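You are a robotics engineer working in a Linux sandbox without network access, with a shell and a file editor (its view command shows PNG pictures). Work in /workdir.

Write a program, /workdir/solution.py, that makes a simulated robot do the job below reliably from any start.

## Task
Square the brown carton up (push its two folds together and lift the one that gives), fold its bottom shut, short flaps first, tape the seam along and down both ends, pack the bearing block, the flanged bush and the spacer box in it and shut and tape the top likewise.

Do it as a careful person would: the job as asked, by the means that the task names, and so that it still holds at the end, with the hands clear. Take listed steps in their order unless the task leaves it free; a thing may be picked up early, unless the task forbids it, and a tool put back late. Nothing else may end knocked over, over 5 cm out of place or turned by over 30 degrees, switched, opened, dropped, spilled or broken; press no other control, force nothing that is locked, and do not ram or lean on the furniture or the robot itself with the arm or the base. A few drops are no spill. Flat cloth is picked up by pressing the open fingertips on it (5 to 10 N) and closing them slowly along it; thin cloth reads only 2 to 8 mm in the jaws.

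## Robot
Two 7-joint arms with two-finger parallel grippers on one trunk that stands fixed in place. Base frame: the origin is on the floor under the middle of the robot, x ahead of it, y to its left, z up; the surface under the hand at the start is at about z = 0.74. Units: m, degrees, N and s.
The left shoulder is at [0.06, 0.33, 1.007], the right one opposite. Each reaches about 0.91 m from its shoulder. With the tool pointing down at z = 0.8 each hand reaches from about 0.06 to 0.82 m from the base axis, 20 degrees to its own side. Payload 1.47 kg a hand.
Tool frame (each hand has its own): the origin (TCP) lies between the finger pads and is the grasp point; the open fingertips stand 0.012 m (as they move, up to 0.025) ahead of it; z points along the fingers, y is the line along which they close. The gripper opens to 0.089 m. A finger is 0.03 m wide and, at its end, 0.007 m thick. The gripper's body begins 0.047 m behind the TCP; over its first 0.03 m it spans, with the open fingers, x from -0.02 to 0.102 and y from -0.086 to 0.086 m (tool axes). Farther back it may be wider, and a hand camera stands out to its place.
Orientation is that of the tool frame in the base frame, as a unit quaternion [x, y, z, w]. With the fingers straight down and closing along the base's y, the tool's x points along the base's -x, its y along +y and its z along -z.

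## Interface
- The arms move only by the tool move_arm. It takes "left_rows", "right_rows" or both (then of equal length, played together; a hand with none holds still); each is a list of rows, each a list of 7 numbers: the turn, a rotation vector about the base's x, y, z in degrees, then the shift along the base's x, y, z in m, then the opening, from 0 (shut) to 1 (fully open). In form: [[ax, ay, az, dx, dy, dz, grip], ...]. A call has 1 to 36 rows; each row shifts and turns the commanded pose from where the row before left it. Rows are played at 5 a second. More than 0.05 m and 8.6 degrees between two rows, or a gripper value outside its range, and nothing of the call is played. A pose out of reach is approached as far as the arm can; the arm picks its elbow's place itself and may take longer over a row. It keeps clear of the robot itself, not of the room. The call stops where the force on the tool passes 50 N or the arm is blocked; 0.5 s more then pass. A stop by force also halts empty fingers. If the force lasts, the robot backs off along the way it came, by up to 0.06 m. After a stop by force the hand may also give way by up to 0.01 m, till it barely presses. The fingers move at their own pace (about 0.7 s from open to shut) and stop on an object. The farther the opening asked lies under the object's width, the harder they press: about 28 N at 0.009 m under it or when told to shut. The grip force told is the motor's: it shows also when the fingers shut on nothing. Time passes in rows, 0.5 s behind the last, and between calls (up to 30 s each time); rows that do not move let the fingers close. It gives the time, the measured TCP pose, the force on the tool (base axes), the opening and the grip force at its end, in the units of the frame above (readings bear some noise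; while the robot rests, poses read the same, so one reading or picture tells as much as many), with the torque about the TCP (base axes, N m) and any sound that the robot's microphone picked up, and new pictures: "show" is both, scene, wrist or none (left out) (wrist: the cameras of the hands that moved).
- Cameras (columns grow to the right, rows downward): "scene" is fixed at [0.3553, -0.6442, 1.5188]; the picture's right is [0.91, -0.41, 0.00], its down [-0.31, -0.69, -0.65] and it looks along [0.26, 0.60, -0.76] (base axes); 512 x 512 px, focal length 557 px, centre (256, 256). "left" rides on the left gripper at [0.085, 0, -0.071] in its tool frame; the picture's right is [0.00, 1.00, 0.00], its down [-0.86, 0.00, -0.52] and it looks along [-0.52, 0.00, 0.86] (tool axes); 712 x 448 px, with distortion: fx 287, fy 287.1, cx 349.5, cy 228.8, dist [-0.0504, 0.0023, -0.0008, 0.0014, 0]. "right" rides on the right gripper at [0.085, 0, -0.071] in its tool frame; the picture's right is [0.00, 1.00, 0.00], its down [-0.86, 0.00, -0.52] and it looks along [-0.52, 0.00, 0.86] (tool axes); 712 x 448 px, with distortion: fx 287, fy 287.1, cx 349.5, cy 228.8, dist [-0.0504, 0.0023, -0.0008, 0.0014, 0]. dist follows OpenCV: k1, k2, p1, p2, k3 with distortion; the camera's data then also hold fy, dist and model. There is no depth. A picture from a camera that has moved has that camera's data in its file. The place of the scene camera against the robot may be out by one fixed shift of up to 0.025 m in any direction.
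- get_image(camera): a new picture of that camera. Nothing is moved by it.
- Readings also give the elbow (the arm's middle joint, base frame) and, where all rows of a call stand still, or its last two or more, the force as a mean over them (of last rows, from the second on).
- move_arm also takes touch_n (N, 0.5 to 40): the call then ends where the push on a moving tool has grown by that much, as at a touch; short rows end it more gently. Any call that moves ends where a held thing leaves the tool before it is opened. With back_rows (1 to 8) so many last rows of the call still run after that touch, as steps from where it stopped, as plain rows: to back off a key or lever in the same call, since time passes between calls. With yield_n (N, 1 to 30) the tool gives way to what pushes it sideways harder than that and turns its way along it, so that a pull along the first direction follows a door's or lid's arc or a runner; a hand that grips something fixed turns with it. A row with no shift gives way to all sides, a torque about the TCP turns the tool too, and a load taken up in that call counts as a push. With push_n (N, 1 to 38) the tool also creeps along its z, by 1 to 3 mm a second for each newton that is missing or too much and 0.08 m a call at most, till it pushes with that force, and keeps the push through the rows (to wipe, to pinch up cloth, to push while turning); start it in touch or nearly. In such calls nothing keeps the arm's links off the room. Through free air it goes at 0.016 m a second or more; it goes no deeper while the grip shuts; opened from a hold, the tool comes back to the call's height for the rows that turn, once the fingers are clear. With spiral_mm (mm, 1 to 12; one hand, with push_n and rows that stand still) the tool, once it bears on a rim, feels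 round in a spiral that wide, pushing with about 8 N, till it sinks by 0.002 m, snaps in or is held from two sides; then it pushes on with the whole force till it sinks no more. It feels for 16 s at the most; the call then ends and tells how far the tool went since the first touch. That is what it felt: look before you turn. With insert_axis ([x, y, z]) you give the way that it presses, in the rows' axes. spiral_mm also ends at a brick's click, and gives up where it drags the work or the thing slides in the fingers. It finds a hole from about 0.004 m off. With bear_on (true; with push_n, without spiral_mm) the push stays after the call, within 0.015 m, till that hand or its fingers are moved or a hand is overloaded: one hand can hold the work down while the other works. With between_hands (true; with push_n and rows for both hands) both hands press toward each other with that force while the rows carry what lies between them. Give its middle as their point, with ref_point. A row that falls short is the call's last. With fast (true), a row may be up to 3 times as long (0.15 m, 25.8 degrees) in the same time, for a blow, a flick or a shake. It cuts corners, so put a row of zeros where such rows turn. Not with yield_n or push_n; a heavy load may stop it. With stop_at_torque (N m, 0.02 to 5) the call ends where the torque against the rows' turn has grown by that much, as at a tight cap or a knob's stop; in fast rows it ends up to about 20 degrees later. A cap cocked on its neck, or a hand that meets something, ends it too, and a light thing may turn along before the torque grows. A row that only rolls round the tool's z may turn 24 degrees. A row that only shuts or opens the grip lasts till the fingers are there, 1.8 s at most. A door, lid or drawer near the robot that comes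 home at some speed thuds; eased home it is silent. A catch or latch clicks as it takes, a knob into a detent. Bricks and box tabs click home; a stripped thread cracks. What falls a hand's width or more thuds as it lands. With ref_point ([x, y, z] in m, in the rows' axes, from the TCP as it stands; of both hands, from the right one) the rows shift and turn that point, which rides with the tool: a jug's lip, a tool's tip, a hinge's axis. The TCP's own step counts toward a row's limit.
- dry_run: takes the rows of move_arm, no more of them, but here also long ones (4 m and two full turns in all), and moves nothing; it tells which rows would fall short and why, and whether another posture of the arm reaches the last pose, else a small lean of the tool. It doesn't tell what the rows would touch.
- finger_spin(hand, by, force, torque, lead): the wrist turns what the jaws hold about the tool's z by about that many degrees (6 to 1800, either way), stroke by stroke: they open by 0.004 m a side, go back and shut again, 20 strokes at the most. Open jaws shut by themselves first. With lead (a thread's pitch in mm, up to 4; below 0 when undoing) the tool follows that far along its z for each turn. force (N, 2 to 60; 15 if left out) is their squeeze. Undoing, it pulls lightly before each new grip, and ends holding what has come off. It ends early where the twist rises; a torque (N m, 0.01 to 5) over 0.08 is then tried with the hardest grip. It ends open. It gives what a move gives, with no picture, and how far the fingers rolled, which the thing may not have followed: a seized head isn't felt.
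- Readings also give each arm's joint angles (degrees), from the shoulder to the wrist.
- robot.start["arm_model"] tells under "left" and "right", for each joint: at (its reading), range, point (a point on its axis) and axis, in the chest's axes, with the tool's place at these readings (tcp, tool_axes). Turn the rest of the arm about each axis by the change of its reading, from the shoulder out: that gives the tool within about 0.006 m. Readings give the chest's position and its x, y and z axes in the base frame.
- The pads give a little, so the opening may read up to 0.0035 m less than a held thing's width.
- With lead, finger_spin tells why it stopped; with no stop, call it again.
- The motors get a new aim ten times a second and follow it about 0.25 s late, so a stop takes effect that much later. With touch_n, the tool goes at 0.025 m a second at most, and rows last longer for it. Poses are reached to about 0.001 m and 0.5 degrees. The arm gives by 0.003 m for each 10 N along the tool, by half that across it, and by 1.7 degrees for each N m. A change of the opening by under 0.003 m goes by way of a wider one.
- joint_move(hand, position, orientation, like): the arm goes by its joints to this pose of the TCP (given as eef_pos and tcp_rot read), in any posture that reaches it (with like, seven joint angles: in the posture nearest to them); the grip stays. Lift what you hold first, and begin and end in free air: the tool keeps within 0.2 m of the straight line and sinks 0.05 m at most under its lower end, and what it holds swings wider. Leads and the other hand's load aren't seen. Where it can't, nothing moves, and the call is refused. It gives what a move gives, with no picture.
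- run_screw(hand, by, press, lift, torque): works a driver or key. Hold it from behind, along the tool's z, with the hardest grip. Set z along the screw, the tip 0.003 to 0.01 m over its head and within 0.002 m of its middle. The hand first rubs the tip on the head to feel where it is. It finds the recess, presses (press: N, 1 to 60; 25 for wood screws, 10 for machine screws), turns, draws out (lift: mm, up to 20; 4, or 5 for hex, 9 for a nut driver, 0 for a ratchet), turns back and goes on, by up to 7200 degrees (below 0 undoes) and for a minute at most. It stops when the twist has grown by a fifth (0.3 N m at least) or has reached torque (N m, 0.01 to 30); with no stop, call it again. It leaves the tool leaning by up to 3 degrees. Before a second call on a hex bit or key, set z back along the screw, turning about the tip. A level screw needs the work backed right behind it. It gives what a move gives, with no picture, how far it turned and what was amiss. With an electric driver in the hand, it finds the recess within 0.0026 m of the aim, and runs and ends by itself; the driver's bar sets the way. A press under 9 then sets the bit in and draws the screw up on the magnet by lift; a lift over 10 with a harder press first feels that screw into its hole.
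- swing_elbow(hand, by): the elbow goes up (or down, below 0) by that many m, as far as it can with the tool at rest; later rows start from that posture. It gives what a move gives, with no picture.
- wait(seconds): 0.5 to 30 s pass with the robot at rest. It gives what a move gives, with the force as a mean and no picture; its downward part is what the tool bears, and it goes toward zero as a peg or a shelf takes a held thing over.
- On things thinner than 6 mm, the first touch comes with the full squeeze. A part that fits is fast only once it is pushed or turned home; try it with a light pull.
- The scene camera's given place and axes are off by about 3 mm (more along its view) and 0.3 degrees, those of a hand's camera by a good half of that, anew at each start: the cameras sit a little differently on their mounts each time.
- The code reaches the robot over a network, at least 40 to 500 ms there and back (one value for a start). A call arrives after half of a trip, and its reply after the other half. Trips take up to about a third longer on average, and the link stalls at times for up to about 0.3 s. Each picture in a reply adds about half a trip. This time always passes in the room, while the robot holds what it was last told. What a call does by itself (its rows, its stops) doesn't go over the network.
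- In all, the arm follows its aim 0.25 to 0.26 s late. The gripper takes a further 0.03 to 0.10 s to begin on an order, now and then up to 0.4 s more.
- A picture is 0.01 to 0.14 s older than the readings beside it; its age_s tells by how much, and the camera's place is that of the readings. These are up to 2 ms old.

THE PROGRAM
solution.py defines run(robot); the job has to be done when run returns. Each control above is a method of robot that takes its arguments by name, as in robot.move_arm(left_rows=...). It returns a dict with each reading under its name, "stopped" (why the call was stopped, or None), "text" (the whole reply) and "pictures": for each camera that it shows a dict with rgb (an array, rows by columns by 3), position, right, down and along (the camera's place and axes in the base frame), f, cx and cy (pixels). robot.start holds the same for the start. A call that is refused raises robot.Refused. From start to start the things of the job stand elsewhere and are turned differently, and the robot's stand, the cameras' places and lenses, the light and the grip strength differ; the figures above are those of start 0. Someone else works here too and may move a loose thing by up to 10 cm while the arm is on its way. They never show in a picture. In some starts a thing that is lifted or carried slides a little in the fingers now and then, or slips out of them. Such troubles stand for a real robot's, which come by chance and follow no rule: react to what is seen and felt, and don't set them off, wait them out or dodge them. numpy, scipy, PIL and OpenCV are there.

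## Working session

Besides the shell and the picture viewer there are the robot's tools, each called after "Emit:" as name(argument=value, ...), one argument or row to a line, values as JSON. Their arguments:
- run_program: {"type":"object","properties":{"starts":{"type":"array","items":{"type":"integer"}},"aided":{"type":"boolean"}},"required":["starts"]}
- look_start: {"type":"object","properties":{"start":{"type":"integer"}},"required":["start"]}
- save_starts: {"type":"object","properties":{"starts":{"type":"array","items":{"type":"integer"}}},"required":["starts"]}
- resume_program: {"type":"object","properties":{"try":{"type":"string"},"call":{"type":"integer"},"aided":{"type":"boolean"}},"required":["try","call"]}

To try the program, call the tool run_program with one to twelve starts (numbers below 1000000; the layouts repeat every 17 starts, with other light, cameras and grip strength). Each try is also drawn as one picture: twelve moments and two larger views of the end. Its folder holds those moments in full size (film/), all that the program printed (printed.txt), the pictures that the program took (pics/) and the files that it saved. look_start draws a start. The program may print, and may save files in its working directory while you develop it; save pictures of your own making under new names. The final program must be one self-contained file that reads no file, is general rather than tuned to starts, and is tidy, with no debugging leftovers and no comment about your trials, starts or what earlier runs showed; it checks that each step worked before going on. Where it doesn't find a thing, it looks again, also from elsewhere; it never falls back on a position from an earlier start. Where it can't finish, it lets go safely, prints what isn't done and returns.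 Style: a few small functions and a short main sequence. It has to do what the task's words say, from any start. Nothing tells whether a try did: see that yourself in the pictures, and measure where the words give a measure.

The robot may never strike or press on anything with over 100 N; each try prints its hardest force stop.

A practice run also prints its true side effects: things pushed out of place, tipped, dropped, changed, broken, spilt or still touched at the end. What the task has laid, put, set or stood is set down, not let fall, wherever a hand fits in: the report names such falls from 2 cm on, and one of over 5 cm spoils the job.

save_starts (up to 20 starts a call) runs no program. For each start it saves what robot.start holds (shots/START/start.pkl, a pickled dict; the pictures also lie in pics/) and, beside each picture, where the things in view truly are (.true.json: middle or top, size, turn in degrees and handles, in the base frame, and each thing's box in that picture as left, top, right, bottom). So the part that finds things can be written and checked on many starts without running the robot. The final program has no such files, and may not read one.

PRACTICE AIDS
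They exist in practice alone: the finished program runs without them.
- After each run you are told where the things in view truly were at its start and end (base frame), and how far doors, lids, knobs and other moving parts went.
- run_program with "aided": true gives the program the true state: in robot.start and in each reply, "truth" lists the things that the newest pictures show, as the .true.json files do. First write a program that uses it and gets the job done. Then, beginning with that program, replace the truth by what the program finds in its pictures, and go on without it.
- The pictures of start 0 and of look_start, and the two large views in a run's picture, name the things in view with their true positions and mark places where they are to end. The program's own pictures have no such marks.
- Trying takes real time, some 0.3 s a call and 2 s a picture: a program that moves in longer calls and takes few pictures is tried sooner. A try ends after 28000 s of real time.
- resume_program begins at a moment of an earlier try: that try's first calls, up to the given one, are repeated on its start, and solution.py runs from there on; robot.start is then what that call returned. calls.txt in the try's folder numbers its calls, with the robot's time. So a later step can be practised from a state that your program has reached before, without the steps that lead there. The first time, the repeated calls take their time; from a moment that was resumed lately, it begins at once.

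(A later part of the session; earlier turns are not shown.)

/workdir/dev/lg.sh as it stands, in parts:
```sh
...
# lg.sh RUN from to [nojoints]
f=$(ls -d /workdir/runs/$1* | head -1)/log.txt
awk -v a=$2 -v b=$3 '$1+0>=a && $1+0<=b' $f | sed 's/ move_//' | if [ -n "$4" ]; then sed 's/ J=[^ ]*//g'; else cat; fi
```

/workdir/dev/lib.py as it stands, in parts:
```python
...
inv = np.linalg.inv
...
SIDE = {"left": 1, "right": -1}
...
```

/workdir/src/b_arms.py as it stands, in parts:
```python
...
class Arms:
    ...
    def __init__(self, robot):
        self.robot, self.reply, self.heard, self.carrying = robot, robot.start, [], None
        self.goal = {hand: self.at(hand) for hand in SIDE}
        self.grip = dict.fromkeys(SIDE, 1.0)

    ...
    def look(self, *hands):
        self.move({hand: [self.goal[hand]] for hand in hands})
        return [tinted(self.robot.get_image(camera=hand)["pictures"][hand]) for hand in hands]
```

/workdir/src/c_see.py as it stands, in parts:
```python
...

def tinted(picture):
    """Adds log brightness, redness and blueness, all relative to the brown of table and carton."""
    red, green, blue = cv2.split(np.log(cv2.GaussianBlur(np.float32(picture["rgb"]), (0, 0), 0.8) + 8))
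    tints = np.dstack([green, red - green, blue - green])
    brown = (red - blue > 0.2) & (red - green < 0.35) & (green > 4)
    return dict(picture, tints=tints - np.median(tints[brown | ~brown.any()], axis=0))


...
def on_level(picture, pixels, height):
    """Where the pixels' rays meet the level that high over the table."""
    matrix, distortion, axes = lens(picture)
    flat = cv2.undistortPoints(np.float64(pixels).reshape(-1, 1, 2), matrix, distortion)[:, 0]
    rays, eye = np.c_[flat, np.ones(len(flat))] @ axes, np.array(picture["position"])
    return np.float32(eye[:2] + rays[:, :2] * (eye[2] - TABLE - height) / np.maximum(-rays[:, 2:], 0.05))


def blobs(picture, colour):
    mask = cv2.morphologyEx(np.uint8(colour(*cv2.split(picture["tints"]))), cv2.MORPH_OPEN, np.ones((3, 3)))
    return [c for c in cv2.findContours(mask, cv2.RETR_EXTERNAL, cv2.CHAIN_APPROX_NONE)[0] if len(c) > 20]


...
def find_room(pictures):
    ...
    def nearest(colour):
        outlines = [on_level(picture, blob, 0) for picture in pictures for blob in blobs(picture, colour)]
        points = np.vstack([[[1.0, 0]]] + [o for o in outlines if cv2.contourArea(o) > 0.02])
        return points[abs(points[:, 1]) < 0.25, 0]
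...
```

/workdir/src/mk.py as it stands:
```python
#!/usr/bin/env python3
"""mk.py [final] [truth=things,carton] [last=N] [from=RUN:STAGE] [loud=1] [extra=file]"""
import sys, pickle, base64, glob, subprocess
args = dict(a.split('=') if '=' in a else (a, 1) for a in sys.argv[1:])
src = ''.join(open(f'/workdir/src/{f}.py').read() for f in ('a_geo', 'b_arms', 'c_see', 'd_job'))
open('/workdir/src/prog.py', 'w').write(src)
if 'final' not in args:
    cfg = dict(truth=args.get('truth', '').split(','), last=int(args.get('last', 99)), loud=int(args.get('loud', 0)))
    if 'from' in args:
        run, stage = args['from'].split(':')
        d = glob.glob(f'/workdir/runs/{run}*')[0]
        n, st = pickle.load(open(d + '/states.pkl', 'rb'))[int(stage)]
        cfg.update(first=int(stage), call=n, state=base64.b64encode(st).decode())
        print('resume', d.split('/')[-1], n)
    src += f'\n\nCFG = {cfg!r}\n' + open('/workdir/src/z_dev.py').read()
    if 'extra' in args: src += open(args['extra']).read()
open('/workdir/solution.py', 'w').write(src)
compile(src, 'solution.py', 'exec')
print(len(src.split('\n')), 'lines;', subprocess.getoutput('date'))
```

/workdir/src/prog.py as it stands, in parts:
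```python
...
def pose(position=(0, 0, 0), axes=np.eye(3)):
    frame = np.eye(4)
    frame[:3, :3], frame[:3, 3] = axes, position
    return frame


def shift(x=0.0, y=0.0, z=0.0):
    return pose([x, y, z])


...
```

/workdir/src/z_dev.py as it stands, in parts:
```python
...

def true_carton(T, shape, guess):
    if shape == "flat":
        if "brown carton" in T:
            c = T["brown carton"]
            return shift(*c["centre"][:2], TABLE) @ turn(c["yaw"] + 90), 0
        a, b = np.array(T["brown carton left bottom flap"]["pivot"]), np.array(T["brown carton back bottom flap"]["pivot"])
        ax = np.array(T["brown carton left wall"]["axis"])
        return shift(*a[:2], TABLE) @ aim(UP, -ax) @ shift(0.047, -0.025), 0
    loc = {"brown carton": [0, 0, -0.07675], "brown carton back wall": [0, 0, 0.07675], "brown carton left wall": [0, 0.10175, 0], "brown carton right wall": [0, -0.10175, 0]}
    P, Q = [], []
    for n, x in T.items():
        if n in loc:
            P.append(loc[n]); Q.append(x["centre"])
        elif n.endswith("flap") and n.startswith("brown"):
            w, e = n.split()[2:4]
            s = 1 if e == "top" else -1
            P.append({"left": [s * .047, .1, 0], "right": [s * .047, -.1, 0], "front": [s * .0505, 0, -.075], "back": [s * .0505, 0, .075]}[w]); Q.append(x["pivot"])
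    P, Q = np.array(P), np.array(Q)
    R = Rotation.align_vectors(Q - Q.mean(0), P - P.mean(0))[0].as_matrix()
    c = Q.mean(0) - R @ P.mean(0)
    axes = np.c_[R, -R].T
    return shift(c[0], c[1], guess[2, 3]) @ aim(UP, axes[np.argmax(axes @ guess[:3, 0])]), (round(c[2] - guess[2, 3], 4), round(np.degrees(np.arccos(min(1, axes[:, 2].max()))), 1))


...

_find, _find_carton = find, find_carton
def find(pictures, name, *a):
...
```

View /workdir/v/a.png

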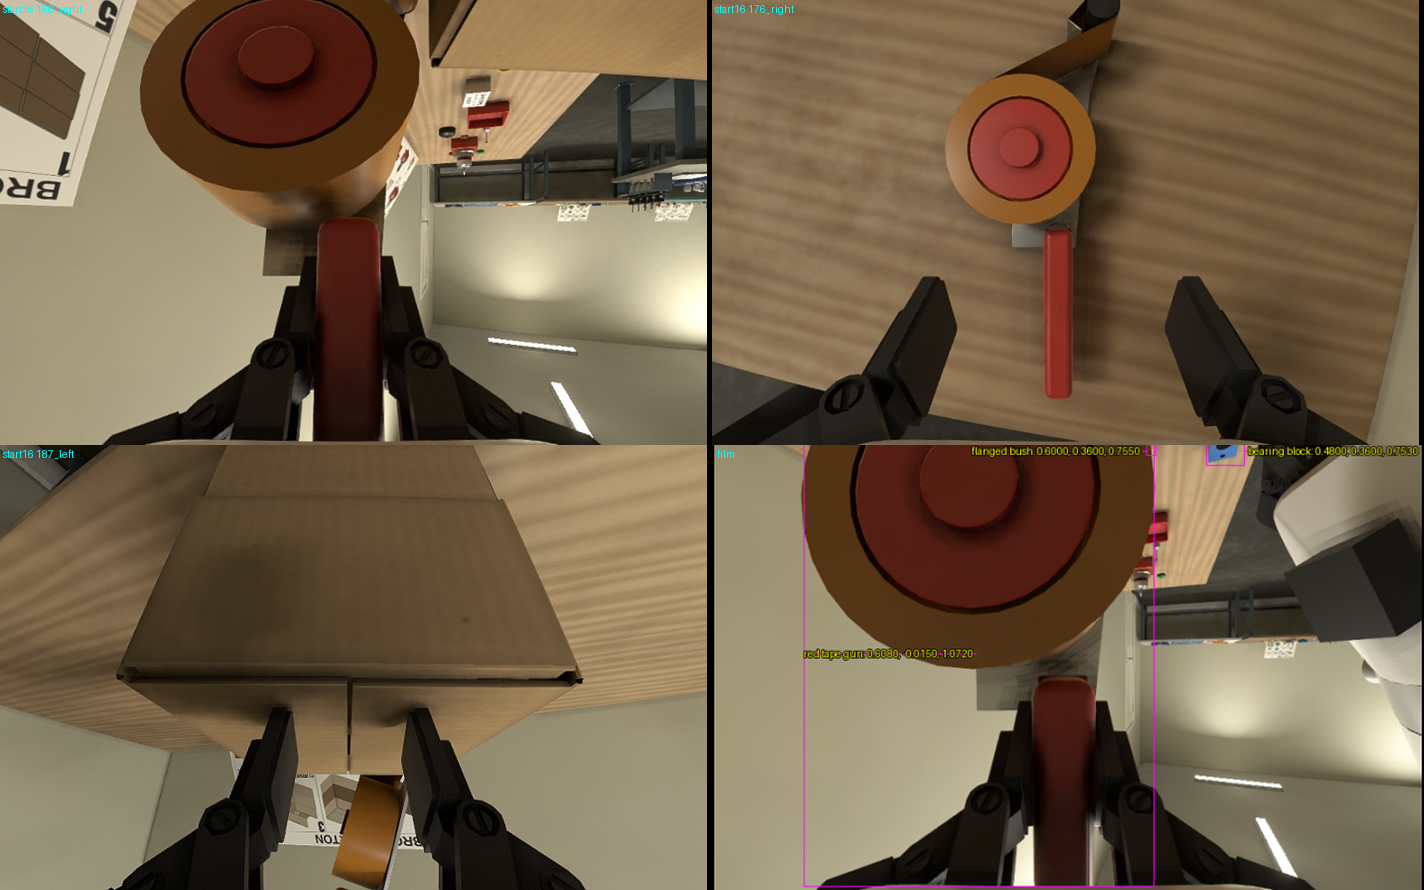

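```bash
cd /workdir/src; df -h /workdir | tail -1; cat > off.py <<'E'
"""offline helpers"""
import sys, glob, pickle, json, re, numpy as np, cv2, importlib, subprocess
from PIL import Image
src = ''.join(open(f'/workdir/src/{f}.py').read() for f in ('a_geo', 'b_arms', 'c_see', 'd_job'))
exec(src)
dev = open('/workdir/src/z_dev.py').read()
exec(dev[dev.index('def true_carton'):dev.index('_find, _find_carton')])
np.set_printoptions(precision=3, suppress=True, linewidth=200)
def load(f):
    p = json.load(open(f[:-4] + '.json')); p['rgb'] = np.array(Image.open(f).convert('RGB')); p['file'] = f; return p
def looks(run, kinds=None):
    d = glob.glob(f'/workdir/runs/{run}*')[0]
    calls = [int(l.split()[0]) for l in open(d + '/log.txt') if re.match(r'\d+ t=\d+ get_i', l)]
    files = sorted(glob.glob(d + '/pics/*.png'), key=lambda f: int(f.split('/')[-1].split('_')[0]))
    fs = dict(zip(calls[::-1], files[::-1]))
    first = sorted(x for x in glob.glob('/workdir/runs/*_' + d.split('_')[-1]) if glob.glob(x + '/pics/005_left.png') and glob.glob(x + '/log.txt'))[0]
    brown = {h: brown_of(load(glob.glob(f'{first}/pics/00[56]_{h}.png')[0])) for h in SIDE}
    for L in pickle.load(open(d + '/looks.pkl', 'rb')):
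        if kinds and L['kind'] not in kinds: continue
        ps = [load(fs[n]) for n in range(L['n'] - L['k'] + 1, L['n'] + 1)]
        yield dict(L, run=d.split('/')[-1], pics=[tinted(p, brown[p['file'][:-4].split('_')[-1]]) for p in ps])
def save(im, f='/workdir/v/a.png'): Image.fromarray(np.uint8(np.clip(im, 0, 255))).save(f)
def sheet(ims, nc, scale=1.0):
    ims = [cv2.resize(np.uint8(np.clip(i, 0, 255)), None, fx=scale, fy=scale, interpolation=cv2.INTER_AREA) for i in ims]
    ims += [ims[0] * 0] * (-len(ims) % nc)
    save(np.vstack([np.hstack(ims[i:i + nc]) for i in range(0, len(ims), nc)]))
E
python3 - <<'E'
s=open('c_see.py').read()
old=s[s.index('def tinted'):s.index('def blobs')]
new='''def tinted(picture, brown=0):
    """Adds each pixel's brightness, redness and blueness, as logarithms and relative to brown."""
    red, green, blue = cv2.split(np.log(cv2.GaussianBlur(np.float32(picture["rgb"]), (0, 0), 0.8) + 8))
    return dict(picture, tints=np.dstack([green, red - green, blue - green]) - brown)


def brown_of(picture):
    """The table's tints in a picture that it mostly fills; they take out a camera's colour cast."""
    return np.median(tinted(picture)["tints"][120:280, 160:550], axis=(0, 1))


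def lens(picture):
    matrix = np.array([[picture["f"], 0, picture["cx"]], [0, picture["fy"], picture["cy"]], [0, 0, 1]])
    camera = pose(picture["position"], np.transpose([picture["right"], picture["down"], picture["along"]]))
    return matrix, np.array(picture["dist"], float), camera


def on_plane(picture, pixels, frame):
    """Where the pixels' rays meet the frame's xy plane, in that frame."""
    matrix, distortion, camera = lens(picture)
    camera = inv(frame) @ camera
    flat = cv2.undistortPoints(np.float64(pixels).reshape(-1, 1, 2), matrix, distortion)[:, 0]
    rays = np.c_[flat, np.ones(len(flat))] @ camera[:3, :3].T
    return np.float32(camera[:2, 3] + rays[:, :2] * camera[2, 3] / np.maximum(-rays[:, 2:], 0.05))


'''
s=s.replace(old,new).replace("on_level(picture, blob, 0)","on_plane(picture, blob, shift(z=TABLE))")
open('c_see.py','w').write(s)
s=open('b_arms.py').read()
old=s[s.index('        return [tinted(self.robot'):]
s=s.replace(old,'''        pictures = {hand: self.robot.get_image(camera=hand)["pictures"][hand] for hand in hands}
        return [tinted(picture, self.brown.setdefault(hand, brown_of(picture))) for hand, picture in pictures.items()]


''').replace("self.grip = dict.fromkeys(SIDE, 1.0)","self.grip, self.brown = dict.fromkeys(SIDE, 1.0), {}")
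open('b_arms.py','w').write(s)
E
cat > t1.py <<'E'
from off import *
ims=[]
for r in ('028_start9','028_start16'):
    seen=set()
    for L in looks(r, list(PARTS)+['tape gun']):
        for p in L['pics']:
            if p['file'] not in seen: seen.add(p['file']); ims.append(p['rgb'])
sheet(ims,3,0.8)
E
python3 t1.py
```

```text
/dev/vda        252G  1.7G   80G   2% /
```

View /workdir/v/a.png

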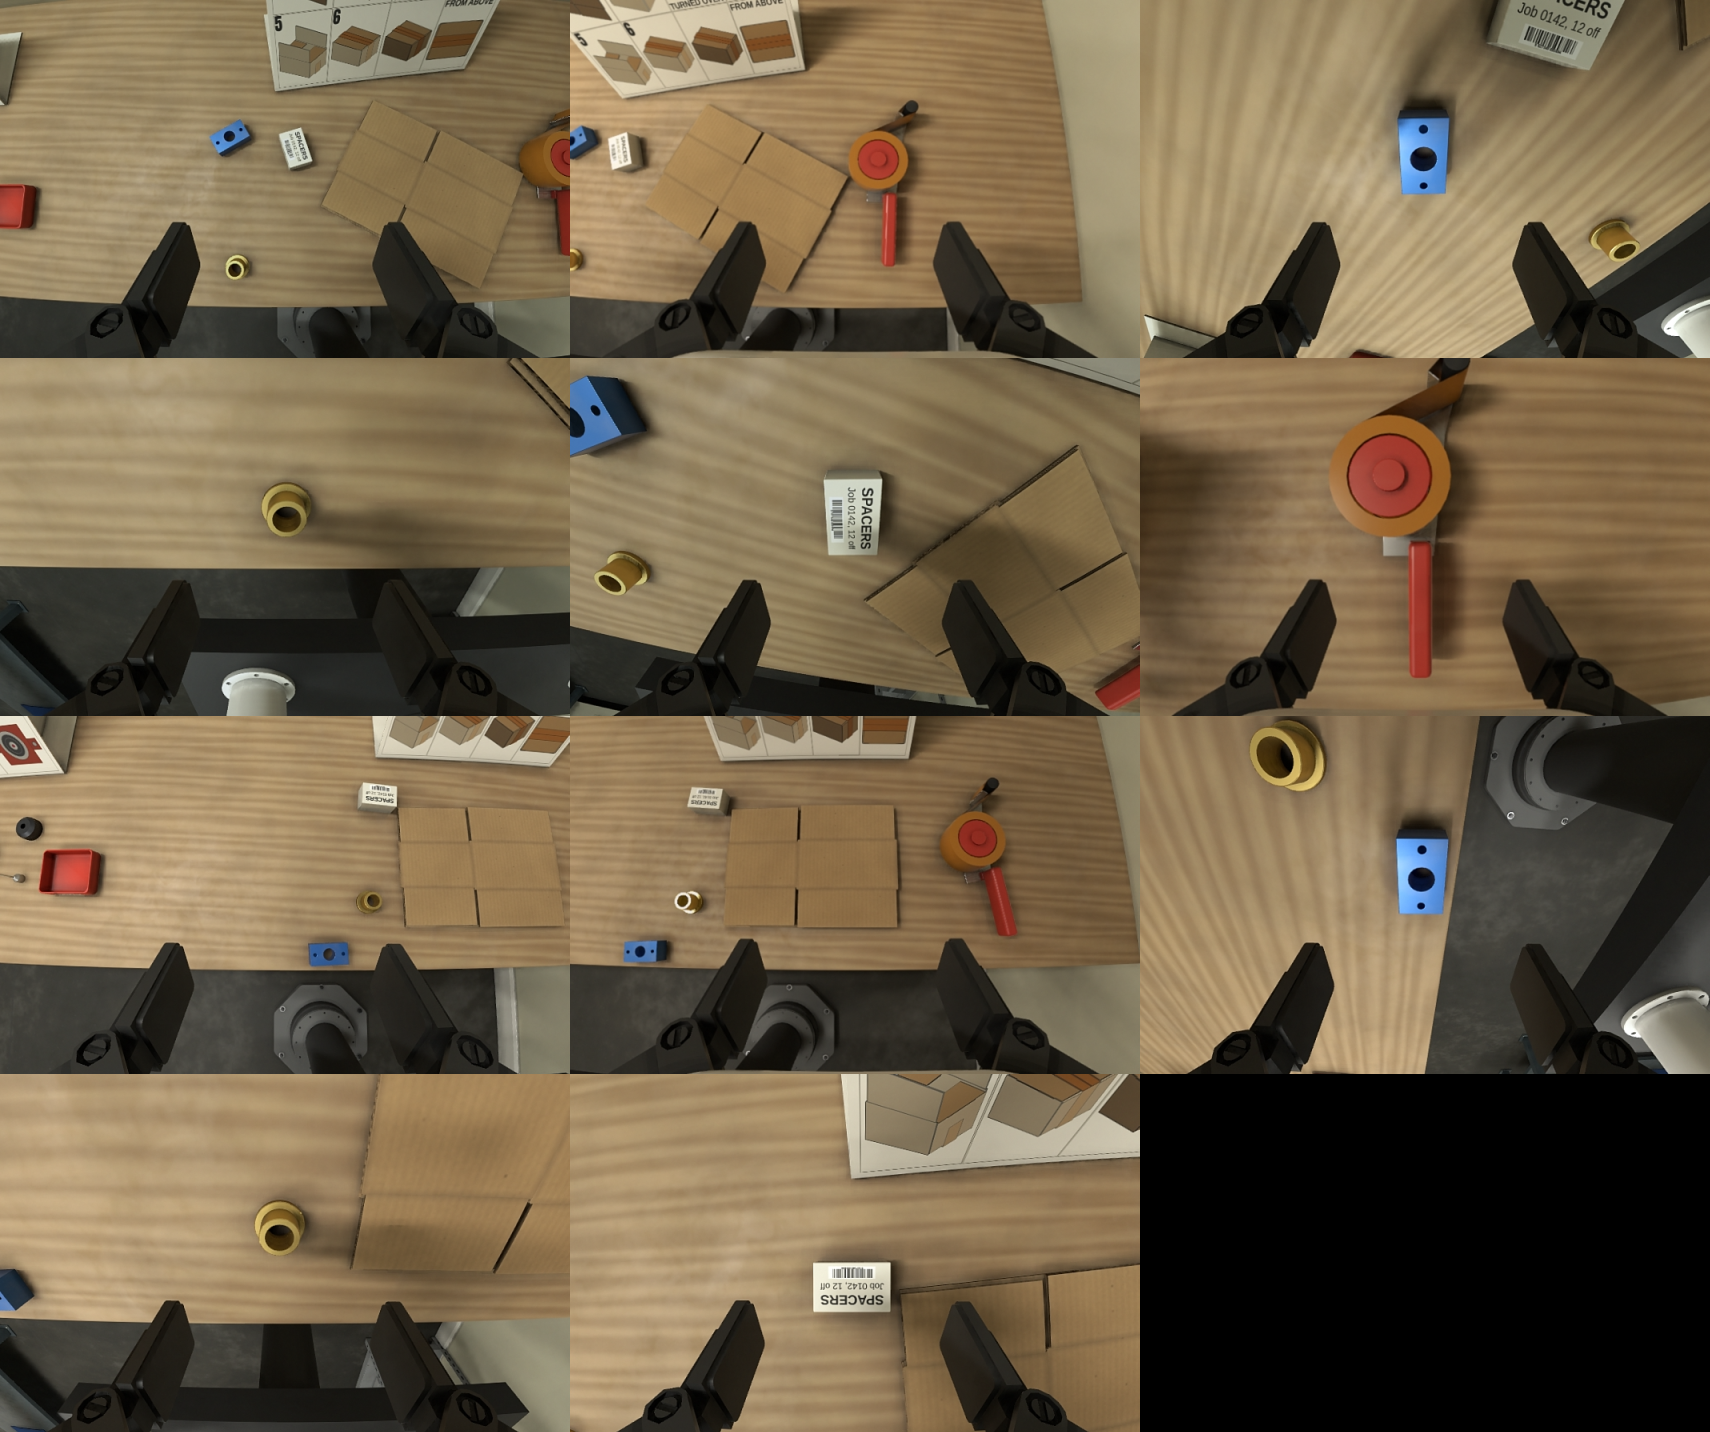

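```bash
cd /workdir && wc src/*.py mk.py off.py && cat src/a_geo.py src/b_arms.py
```

```text
  113   460  3399 src/a_geo.py
   76   389  3875 src/b_arms.py
   63   278  2448 src/c_see.py
  436  2458 19894 src/d_job.py
   19   100  1111 src/mk.py
   26   189  1762 src/off.py
  682  3566 29326 src/prog.py
    8    28   253 src/t1.py
   15    96   761 src/x1.py
  164  1035  8337 src/z_dev.py
 1602  8599 71166 totalwc: mk.py: No such file or directory
wc: off.py: No such file or directory
```

```bash
cd /workdir && cat src/d_job.py
```

```text
# ---------------------------------------------------------------- the work place

# Each part's size, then its place along the carton's seam, the side of the hand's camera there
# and the lean of the tool, which keeps the gripper off the end walls.
PARTS = {"flanged bush": ((0.03, 0.03, 0.03), 0.0, -1, 13),
         "bearing block": ((0.07, 0.04, 0.026), -0.057, 1, -20),
         "spacer box": ((0.07, 0.045, 0.03), 0.057, -1, -20)}


class Job:
    """The arms, the work place and where each thing was last seen."""

    def __init__(self, robot):
        self.arms, self.seen = Arms(robot), {}
        self.work = self.carton = None


def find(pictures, name):
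    return find_part(pictures, name) if name in PARTS else find_gun(pictures)


def overview(side, x=0.5, y=0.25):
    return watching([x, side * y - 0.05, 1.2], [x + 0.06, side * y - 0.05, TABLE])


def search(job, hand, name):
    """Looks for a thing from high up, from one place after the other."""
    for x, y in (0.5, 0.3), (0.6, 0.45), (0.42, 0.5), (0.6, 0.2):
        job.arms.go(hand, overview(SIDE[hand], x, y), grip=1)
        job.seen[name] = find(job.arms.look(hand), name)
        if job.seen[name] is not None:
            return
    raise Trouble(f"the {name} is not to be seen")


def survey(job):
    arms = job.arms
    for hand, side in SIDE.items():
        arms.unwind(hand, overview(side))
    pictures = arms.look(*SIDE)
    for name in (*PARTS, "tape gun"):
        job.seen[name] = find(pictures, name)
        if job.seen[name] is None:
            search(job, "left" if name in PARTS else "right", name)
    edge, foot = find_room(pictures)
    gun_y = (job.seen["tape gun"] @ shift(-0.105, 0.06))[1, 3]
    job.work = shift(min(foot - 0.19, max(0.56, edge + 0.14)), max(0.0, gun_y + 0.39), TABLE)
    job.carton = find_carton(pictures, "flat", job.work)


def withdraw(job):
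    """Brings both hands up beside the work place, their cameras on it."""
    middle = job.work[:3, 3]
    rest = {hand: [watching(middle + [0, 0.27 * side, 0.45], middle + [-0.04, 0, 0.08])] for hand, side in SIDE.items()}
    job.arms.move(rest, grip=1)
    for hand in SIDE:
        job.arms.unwind(hand, *rest[hand])


def see_carton(job, shape, expected):
    withdraw(job)
    found = find_carton(job.arms.look(*SIDE), shape, expected)
    need(found is not None, f"the carton is not to be seen {shape}")
    job.carton = found
    return found


def pick(job, hand, name, grasp, height):
    """Grips a thing where a last look from just above finds it; grasp(place) gives tool pose and width."""
    arms = job.arms
    for _ in range(6):
        before = job.seen[name]
        hover = above(grasp(before)[0], height)
        arms.go(hand, above(hover, max(0, arms.goal[hand][2, 3] - hover[2, 3]) / 2), hover, grip=1)
        job.seen[name] = find(arms.look(hand), name)
        if job.seen[name] is None:
            search(job, hand, name)
        elif apart(job.seen[name], before) < 0.02:
            tool, width = grasp(job.seen[name])
            arms.go(hand, above(tool, 0.04), grip=min(1, (width + 0.024) / 0.089))
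            arms.go(hand, tool, touch_n=6)
            if not arms.reply["stopped"]:
                opening = arms.grip[hand]
                arms.go(hand, grip=0)
                if abs(arms.width(hand) - width) < 0.005:
                    arms.carrying = hand
                    return tool
                arms.go(hand, grip=opening)
            arms.go(hand, above(tool, height))
    raise Trouble(f"the {name} could not be gripped")


def set_down(arms, hand, tool):
    """Lowers what the hand carries till it stands, and lets go of it."""
    arms.go(hand, above(tool, 0.012), speed=0.12)
    arms.go(hand, above(tool, -0.006), speed=0.012, touch_n=3)
    arms.carrying = None
    arms.go(hand, grip=min(1, (arms.width(hand) + 0.011) / 0.089))


def part_grasp(name, place, leans, quarters):
    """The easiest tool pose that grips a part, and the part's width there."""
    for lean in leans:
        grips = [(place @ turn(90 * quarter) @ shift(z=0.019 + 0.012 * abs(sin(lean)))
                  @ aim([sin(lean), 0, -cos(lean)], X) @ shift(z=-0.014), PARTS[name][0][1 - quarter % 2])
                 for quarter in quarters]
        grips = [grip for grip in grips if in_reach("left", grip[0]) and in_reach("left", above(grip[0], 0.1))]
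        if grips:
            return min(grips, key=lambda grip: (grip[1], abs(wrist(grip[0])[3] + 15)))
    raise Trouble(f"the {name} is out of reach")


def park(job, name):
    """Sets a part down on a free spot to the left of the work place."""
    arms = job.arms
    tool = pick(job, "left", name, lambda place: part_grasp(name, place, (0, 15, 30, 45), range(4)), 0.1)
    spots = [job.work @ shift(x, y) for x in np.arange(-0.08, 0.1, 0.02) for y in (0.36, 0.42, 0.48)]
    spot = min(spots, key=lambda spot: apart(spot, job.seen[name]) + sum(
        20 * max(0, 0.11 - apart(spot, job.seen[other])) for other in PARTS if other != name))
    carry = pose(spot[:3, 3] - job.seen[name][:3, 3])
    arms.go("left", above(tool, 0.038), above(carry @ tool, 0.038))
    set_down(arms, "left", carry @ tool)
    arms.go("left", above(carry @ tool, 0.1))
    job.seen[name] = carry @ job.seen[name]


def make_room(job):
    for name in sorted(PARTS, key=lambda name: -job.seen[name][1, 3]):
        x, y, _ = step(job.work, job.seen[name])[3:]
        if y < 0.32 or x > 0.1:
            park(job, name)


# ---------------------------------------------------------------- erecting and turning the carton

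def drag_flat(job):
    """Slides the flat carton to the work place under the open fingers."""
    arms = job.arms
    flat = see_carton(job, "flat", job.carton)
    press = shift(0, -0.085, 0.0205) @ aim(-UP, X)
    arms.go("right", above(flat @ press, 0.1), above(flat @ press, 0.012))
    arms.go("right", flat @ press, speed=0.03)
    arms.go("right", *[between(flat, job.work, share) @ press for share in np.linspace(0, 1, 12)], speed=0.06)
    arms.go("right", above(job.work @ press, 0.05))


def at_fold(side, y, z, lean):
    return fingertips(y, z, side * lean, -side, 0.6)


def squaring(side, angle):
    """The left hand bars the lower fold; the right one leads the other along its arc."""
    if side < 0:
        return at_fold(side, 0.002 - LENGTH - 0.148 * cos(angle), BOARD + 0.148 * sin(angle), np.interp(angle, [10, 90], [16, 0]))
    lean = np.interp(angle, [20, 50, 110], [6, 18, 66])
    z = 0.03 * sin(lean) + np.interp(angle, [20, 40, 110], [-0.001, 0.001, 0.004])
    return at_fold(side, LENGTH + (BOARD * (1 - cos(angle)) - max(0, z - 0.007) * cos(angle)) / sin(angle), z, lean)


def locking(angle, off=0.0):
    """The left fingertips on the short bottom flap of the lying carton."""
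    radius = np.interp(angle, [0, 90], [0.062, 0.047])
    return (shift(-SHORT_WALL, LENGTH, 0.08) @ turn(angle) @ shift(-radius, BOARD + off + 0.005)
            @ turn(np.interp(angle, [0, 90], [5, 25]) - angle) @ aim([0, -sin(66), -cos(66)], -Y) @ shift(z=-0.0245))


def square_up(job):
    arms, work = job.arms, job.work
    flat = see_carton(job, "flat", work)

    def beside(side, gap, height=0.0):
        y, z, lean = (LENGTH, 0.0015, 6) if side > 0 else (-0.245, 0.0075, 16)
        return at_fold(side, y + side * gap, z + height, lean)

    arms.both(lambda side, height: flat @ beside(side, 0.015, height), [0.1, 0.01], grip=0.6)
    arms.both(lambda side, gap: flat @ beside(side, gap), [0.015, 0], speed=0.03)
    arms.both(lambda side, share: between(flat, work, share) @ beside(side, 0), np.linspace(0, 1, 10), speed=0.05)
    arms.go("right", *[work @ at_fold(-1, y, z, 16) for y, z in ((-0.24, 0.014), (-0.235, 0.018), (-0.23, 0.02))], speed=0.015)
    arms.go("right", work @ squaring(-1, 15), speed=0.05)
    arms.both(lambda side, angle: work @ squaring(side, angle), [*range(15, 109, 3), *range(105, 89, -3)])
    arms.go("right", work @ shift(0, -0.003, -0.006) @ squaring(-1, 90), speed=0.03, settle=True)
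    need(arms.force("right")[2] > 6, "the carton did not rise")
    arms.go("left", shift(0, 0.03, 0.03) @ arms.goal["left"], work @ locking(0, 0.02), grip=0)
    arms.go("left", *[work @ locking(angle) for angle in range(0, 101, 4)], speed=0.05)
    arms.go("left", *[work @ locking(angle, 0.005) for angle in range(80, 0, -15)], work @ locking(0, 0.06))
    arms.go("right", shift(0, -0.01, 0.02) @ arms.goal["right"], speed=0.03)
    see_carton(job, "lying", work @ shift(0, -0.004, WIDTH + BOARD))


def quarter_turn(arms, start, end, half):
    """Clamps the carton between the hands, half from its middle each, and rolls it about their line."""
    def clamp(side, roll, gap):
        return turn(roll, Y) @ fingertips(side * (half + gap), 0, side * 55, -side, 0.6)

    def carried(side, share):
        return above(between(start, end, share), 0.025 + 0.035 * sin(180 * share)) @ clamp(side, 90 * share - 45, -0.0015)

    arms.both(lambda side, height: above(start, height) @ clamp(side, -45, 0.025 + height / 2), [0.1, 0], grip=0.6)
    arms.both(lambda side, gap: start @ clamp(side, -45, gap), [-0.0015], speed=0.03, settle=True)
    need((arms.force("left") - arms.force("right")) @ start[:3, 1] > 6, "the hands did not get hold of the carton")
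    arms.both(carried, np.linspace(0, 1, 19), speed=0.1)
    arms.both(lambda side, gap: end @ clamp(side, 45, gap), [-0.0015, -0.0015, 0.012], speed=0.03)
    arms.both(lambda side, height: above(end, height) @ clamp(side, 45, 0.04 + height / 2), [0, 0.1])


def stand_bottom_up(job):
    end = above(job.work, LONG_WALL + FLAP)
    quarter_turn(job.arms, job.carton, end, LENGTH)
    see_carton(job, "open", end)


def turn_over(job):
    on_end, upright = above(job.work, LENGTH + BOARD) @ turn(-25), above(job.work, LID) @ turn(-25)
    quarter_turn(job.arms, job.carton @ turn(-90), on_end, WIDTH)
    quarter_turn(job.arms, see_carton(job, "on end", on_end), upright, WIDTH)
    see_carton(job, "open", upright @ turn(90))
    swivel(job, 0, "open")


def swivel(job, yaw, shape):
    """Slides the standing carton round to this heading on the work place, by a long flap."""
    arms, start = job.arms, job.carton
    end = above(job.work, start[2, 3] - TABLE) @ turn(yaw)
    pinch = shift(-WIDTH - BOARD / 2, 0, LONG_WALL + 0.065) @ aim(-UP, -Y)
    arms.go("right", above(start @ pinch, 0.07), grip=0.4)
    arms.go("right", start @ pinch, speed=0.1)
    arms.go("right", grip=0)
    arms.go("right", *[between(start, end, share) @ pinch for share in np.linspace(0, 1, 18)])
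    arms.go("right", grip=0.3)
    arms.go("right", above(end @ pinch, 0.07))
    see_carton(job, shape, end)


# ---------------------------------------------------------------- folding the flaps

def hinge(carton, yaw):
    """A flap's hinge, y pointing outward: yaw 0 and 180 are the short flaps, 90 and -90 the long ones."""
    return carton @ turn(yaw) @ (shift(0, WIDTH, LONG_WALL) if yaw % 180 else shift(0, LENGTH, SHORT_WALL))


def folding(angle, lean=25, lift=None):
    """Shut fingertips on the free edge of a flap that is folded in by angle, from its hinge."""
    slope = max(angle, 90 - lean)
    lift = np.interp(angle, [30, 60], [-0.004, 0]) if lift is None else lift
    return fingertips(BOARD * cos(angle) - FLAP * sin(angle) + 0.015 * sin(slope),
                      BOARD * sin(angle) + FLAP * cos(angle) - 0.015 * cos(slope) + lift, lean, 1, 0)


def crease(arms, hand, flap, end, start=0):
    """Folds a flap in as far as the angle end and lets it spring back."""
    if not start:
        arms.go(hand, flap @ folding(0, lift=0.05), flap @ folding(0, lift=0.008), grip=0)
    arms.go(hand, *[flap @ folding(angle) for angle in np.linspace(start, end, 1 + (end - start) // 6)], speed=0.06)
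    arms.go(hand, *[flap @ folding(angle, lift=0) for angle in range(end, 35, -15)], flap @ folding(10, lift=0.05))


def fold_short_flaps(job):
    for hand, yaw in ("left", 0), ("right", 180):
        crease(job.arms, hand, hinge(job.carton, yaw), 118)
        job.arms.go(hand, shift(0, 0.1 * SIDE[hand], 0.03) @ job.arms.goal[hand])
    swivel(job, np.interp(job.work[0, 3], [0.48, 0.56], [58, 68]), "half shut")


def fold_long_flaps(job):
    """The open left hand holds both short flaps down till the first long flap lies over them."""
    arms, carton = job.arms, job.carton
    first = hinge(carton, 90)

    def straddle(y, z, rock=0):
        return carton @ shift(0.025, y, z) @ turn(-rock, X) @ aim(-UP, X) @ shift(z=-0.0126)

    def leaning(angle):
        return first @ folding(angle, np.interp(angle, [0, 50, 90], [30, 50, 25]))

    arms.go("right", first @ folding(0, 30, 0.05), first @ folding(0, 30, 0.008), grip=0)
    arms.go("left", straddle(0, 0.17), straddle(0, 0.11), grip=1)
    arms.go("left", straddle(0, 0.0465), speed=0.06)
    arms.go("right", *map(leaning, range(0, 51, 5)), speed=0.05)
    arms.go("left", straddle(0, 0.16), pose(0.1 * carton[:3, 0]) @ straddle(0, 0.18))
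    arms.go("right", *map(leaning, range(55, 91, 5)))
    crease(arms, "right", first, 95, start=95)
    arms.go("right", first @ shift(y=0.1) @ folding(0, lift=0.06))
    crease(arms, "left", hinge(carton, -90), 95)
    see_carton(job, "folded", carton)


# ---------------------------------------------------------------- taping

# The tool on the gun's handle. The gun's frame has its origin in the roller, x along the handle.
GUN_GRIP = shift(-0.195, 0.0315, 0.004) @ aim([sin(30), 0, -cos(30)], X)
CORNER = 0.02


def on_seam(way):
    """The roller's middle, the carton's normal and the gun's tilt, this far along the tape's way."""
    slope = np.sign(way) * np.interp(abs(way), [LENGTH, LENGTH + CORNER], [0, 90])
    normal = np.array([0, sin(slope), cos(slope)])
    edge = [0, np.clip(way, -LENGTH, LENGTH), LONG_WALL - max(0, abs(way) - LENGTH - CORNER)]
    return edge + 0.0155 * normal, normal, np.interp(way, [0, LENGTH], [0, 52])


class Roller:
    """Runs the held gun's roller over the carton with an even push."""

    def __init__(self, arms, carton):
        self.arms, self.carton, self.way, self.offset = arms, carton, -0.172, np.zeros(3)
        arms.go("right", self.tool([0, -0.135, 0.12], 0), self.tool([0, -0.125, 0], 0), settle=True)
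        self.weight = arms.force("right")

    def tool(self, middle, tilt):
        return self.carton @ pose(middle) @ aim(-X, [0, -sin(tilt), -cos(tilt)]) @ GUN_GRIP

    @staticmethod
    def push(way):
        return np.interp(way, [-LENGTH - CORNER, -LENGTH, 0, LENGTH, LENGTH + CORNER], [5.4, 9, 9, 7, 5.6])

    def pressing(self, way, tilt=None):
        """The tool pose that gives the wanted push, seeing that the arm and the grip yield."""
        middle, normal, usual = on_seam(way)
        tilt = usual if tilt is None else tilt
        force = self.push(way) * normal - np.cross(normal, X)
        lever = middle - (inv(self.carton) @ self.tool(middle, tilt))[:3, 3]
        return self.tool(middle + self.offset - 0.00045 * force - 0.043 * np.cross(np.cross(lever, force), lever), tilt)

    def roll(self, *stations):
        """Rolls on from station to station, setting the push right at each. Tells how often the tape ripped off."""
        ripped = self.arms.heard.count("rip")
        for way in stations:
            _, normal, tilt = on_seam(way)
            give = 0.00045 + 0.0017 * (normal @ [0, cos(tilt), -sin(tilt)]) ** 2
            for _ in range(8):
                ways = np.linspace(self.way, way, int((way - self.way) / 0.004) + 1)
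                self.arms.go("right", *map(self.pressing, ways), speed=0.04, settle=True)
                self.way = way
                excess = (self.arms.force("right") - self.weight) @ self.carton[:3, :3] @ normal - self.push(way)
                self.offset += 0.8 * give * excess * normal
                if abs(excess) < 0.2 * self.push(way) - 0.4:
                    break
            else:
                raise Trouble("the roller does not bear on the carton")
        return self.arms.heard.count("rip") - ripped

    def cut(self):
        """Tips the blade into the tape and takes the gun away."""
        snapped = self.arms.heard.count("snap")
        for tilt in range(44, 29, -4):
            self.arms.go("right", self.pressing(self.way, tilt), speed=0.04)
            if self.arms.heard.count("snap") > snapped:
                break
        self.arms.go("right", self.tool([0, 0.135, 0], tilt), self.tool([0, 0.14, 0.1], tilt), speed=0.08)
        return self.arms.heard.count("snap") > snapped


def bear_down(arms, tool, push):
    """Lowers the left hand from this pose till it pushes down with about that force."""
    for _ in range(5):
        arms.go("left", tool, speed=0.04, settle=True)
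        missing = push - arms.force("left")[2]
        if abs(missing) < 2.5:
            return
        tool = above(tool, -np.clip(0.0006 * missing, -0.004, 0.004))
    raise Trouble("the flaps do not lie where they should")


def tape(job):
    arms, carton = job.arms, job.carton

    def ahead(height, grip):
        return carton @ fingertips(0.08, LID + height, 30, 1, grip)

    def beside(height, off=0.0):
        return carton @ shift(y=-0.02) @ turn(-90) @ fingertips(0.072 + off, LID + height, 35, 1, 0.8)

    arms.go("left", ahead(0.12, 1), ahead(0.06, 1), grip=1)
    arms.go("left", ahead(0, 1), speed=0.06)
    arms.go("left", ahead(-0.006, 0.5), speed=0.03, grip=0.5)
    bear_down(arms, ahead(-0.011, 0.5), 17)
    stored = pick(job, "right", "tape gun", lambda gun: (gun @ GUN_GRIP, 0.022), 0.12)
    arms.go("right", above(stored, 0.3))
    roller = Roller(arms, carton)
    laid = [roller.roll(-0.172, -0.155, -0.138, -0.12), roller.roll(-0.11, -0.1, -0.075, -0.05, -0.025, 0)]
    arms.go("left", ahead(0.02, 0.5), speed=0.04)
    arms.go("left", pose(0.1 * carton[:3, 0]) @ ahead(0.03, 0.8), beside(0.03, 0.03), beside(0.01), grip=0.8)
    bear_down(arms, beside(-0.01), 14)
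    laid[1] += roller.roll(0, 0.025, 0.05, 0.075, 0.1, 0.11)
    laid.append(roller.roll(0.12, 0.138, 0.155, 0.175))
    cut = roller.cut()
    print("laid", laid, cut)
    arms.go("right", above(stored, 0.3))
    set_down(arms, "right", stored)
    arms.move({"left": [beside(0.08)], "right": [above(stored, 0.15)]})
    see_carton(job, "shut", carton)


# ---------------------------------------------------------------- packing

def pack_part(job, name):
    arms = job.arms
    _, along, camera, lean = PARTS[name]
    tool = pick(job, "left", name, lambda place: part_grasp(name, place, [lean], (0, 2)), 0.1)
    slot = job.carton @ shift(0, along, 0.006 - LID) @ turn(90 * camera)
    inside = part_grasp(name, slot, [lean], [0])[0]
    arms.go("left", above(tool, 0.04), pose(tool[:3, 3] + 0.21 * UP, inside[:3, :3]), above(inside, 0.2))
    set_down(arms, "left", inside)
    arms.go("left", above(inside, 0.2), shift(y=0.25) @ above(inside, 0.2))


def pack(job):
    for name in PARTS:
        pack_part(job, name)
    see_carton(job, "open", job.carton)


STEPS = [("find the things", survey),
         ("make room", make_room),
         ("bring the carton to the work place", drag_flat),
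         ("square the carton up", square_up),
         ("stand it bottom up", stand_bottom_up),
         ("fold the short bottom flaps", fold_short_flaps),
         ("fold the long bottom flaps", fold_long_flaps),
         ("tape the bottom", tape),
         ("turn the carton over", turn_over),
         ("pack the parts", pack),
         ("fold the short top flaps", fold_short_flaps),
         ("fold the long top flaps", fold_long_flaps),
         ("tape the top", tape)]


def run(robot):
    job = Job(robot)
    for index, (_, do) in enumerate(STEPS):
        try:
            do(job)
        except (Trouble, robot.Refused) as trouble:
            print(f"Stopped: {trouble}. Not done:", "; ".join(name for name, _ in STEPS[index:]))
            return
```

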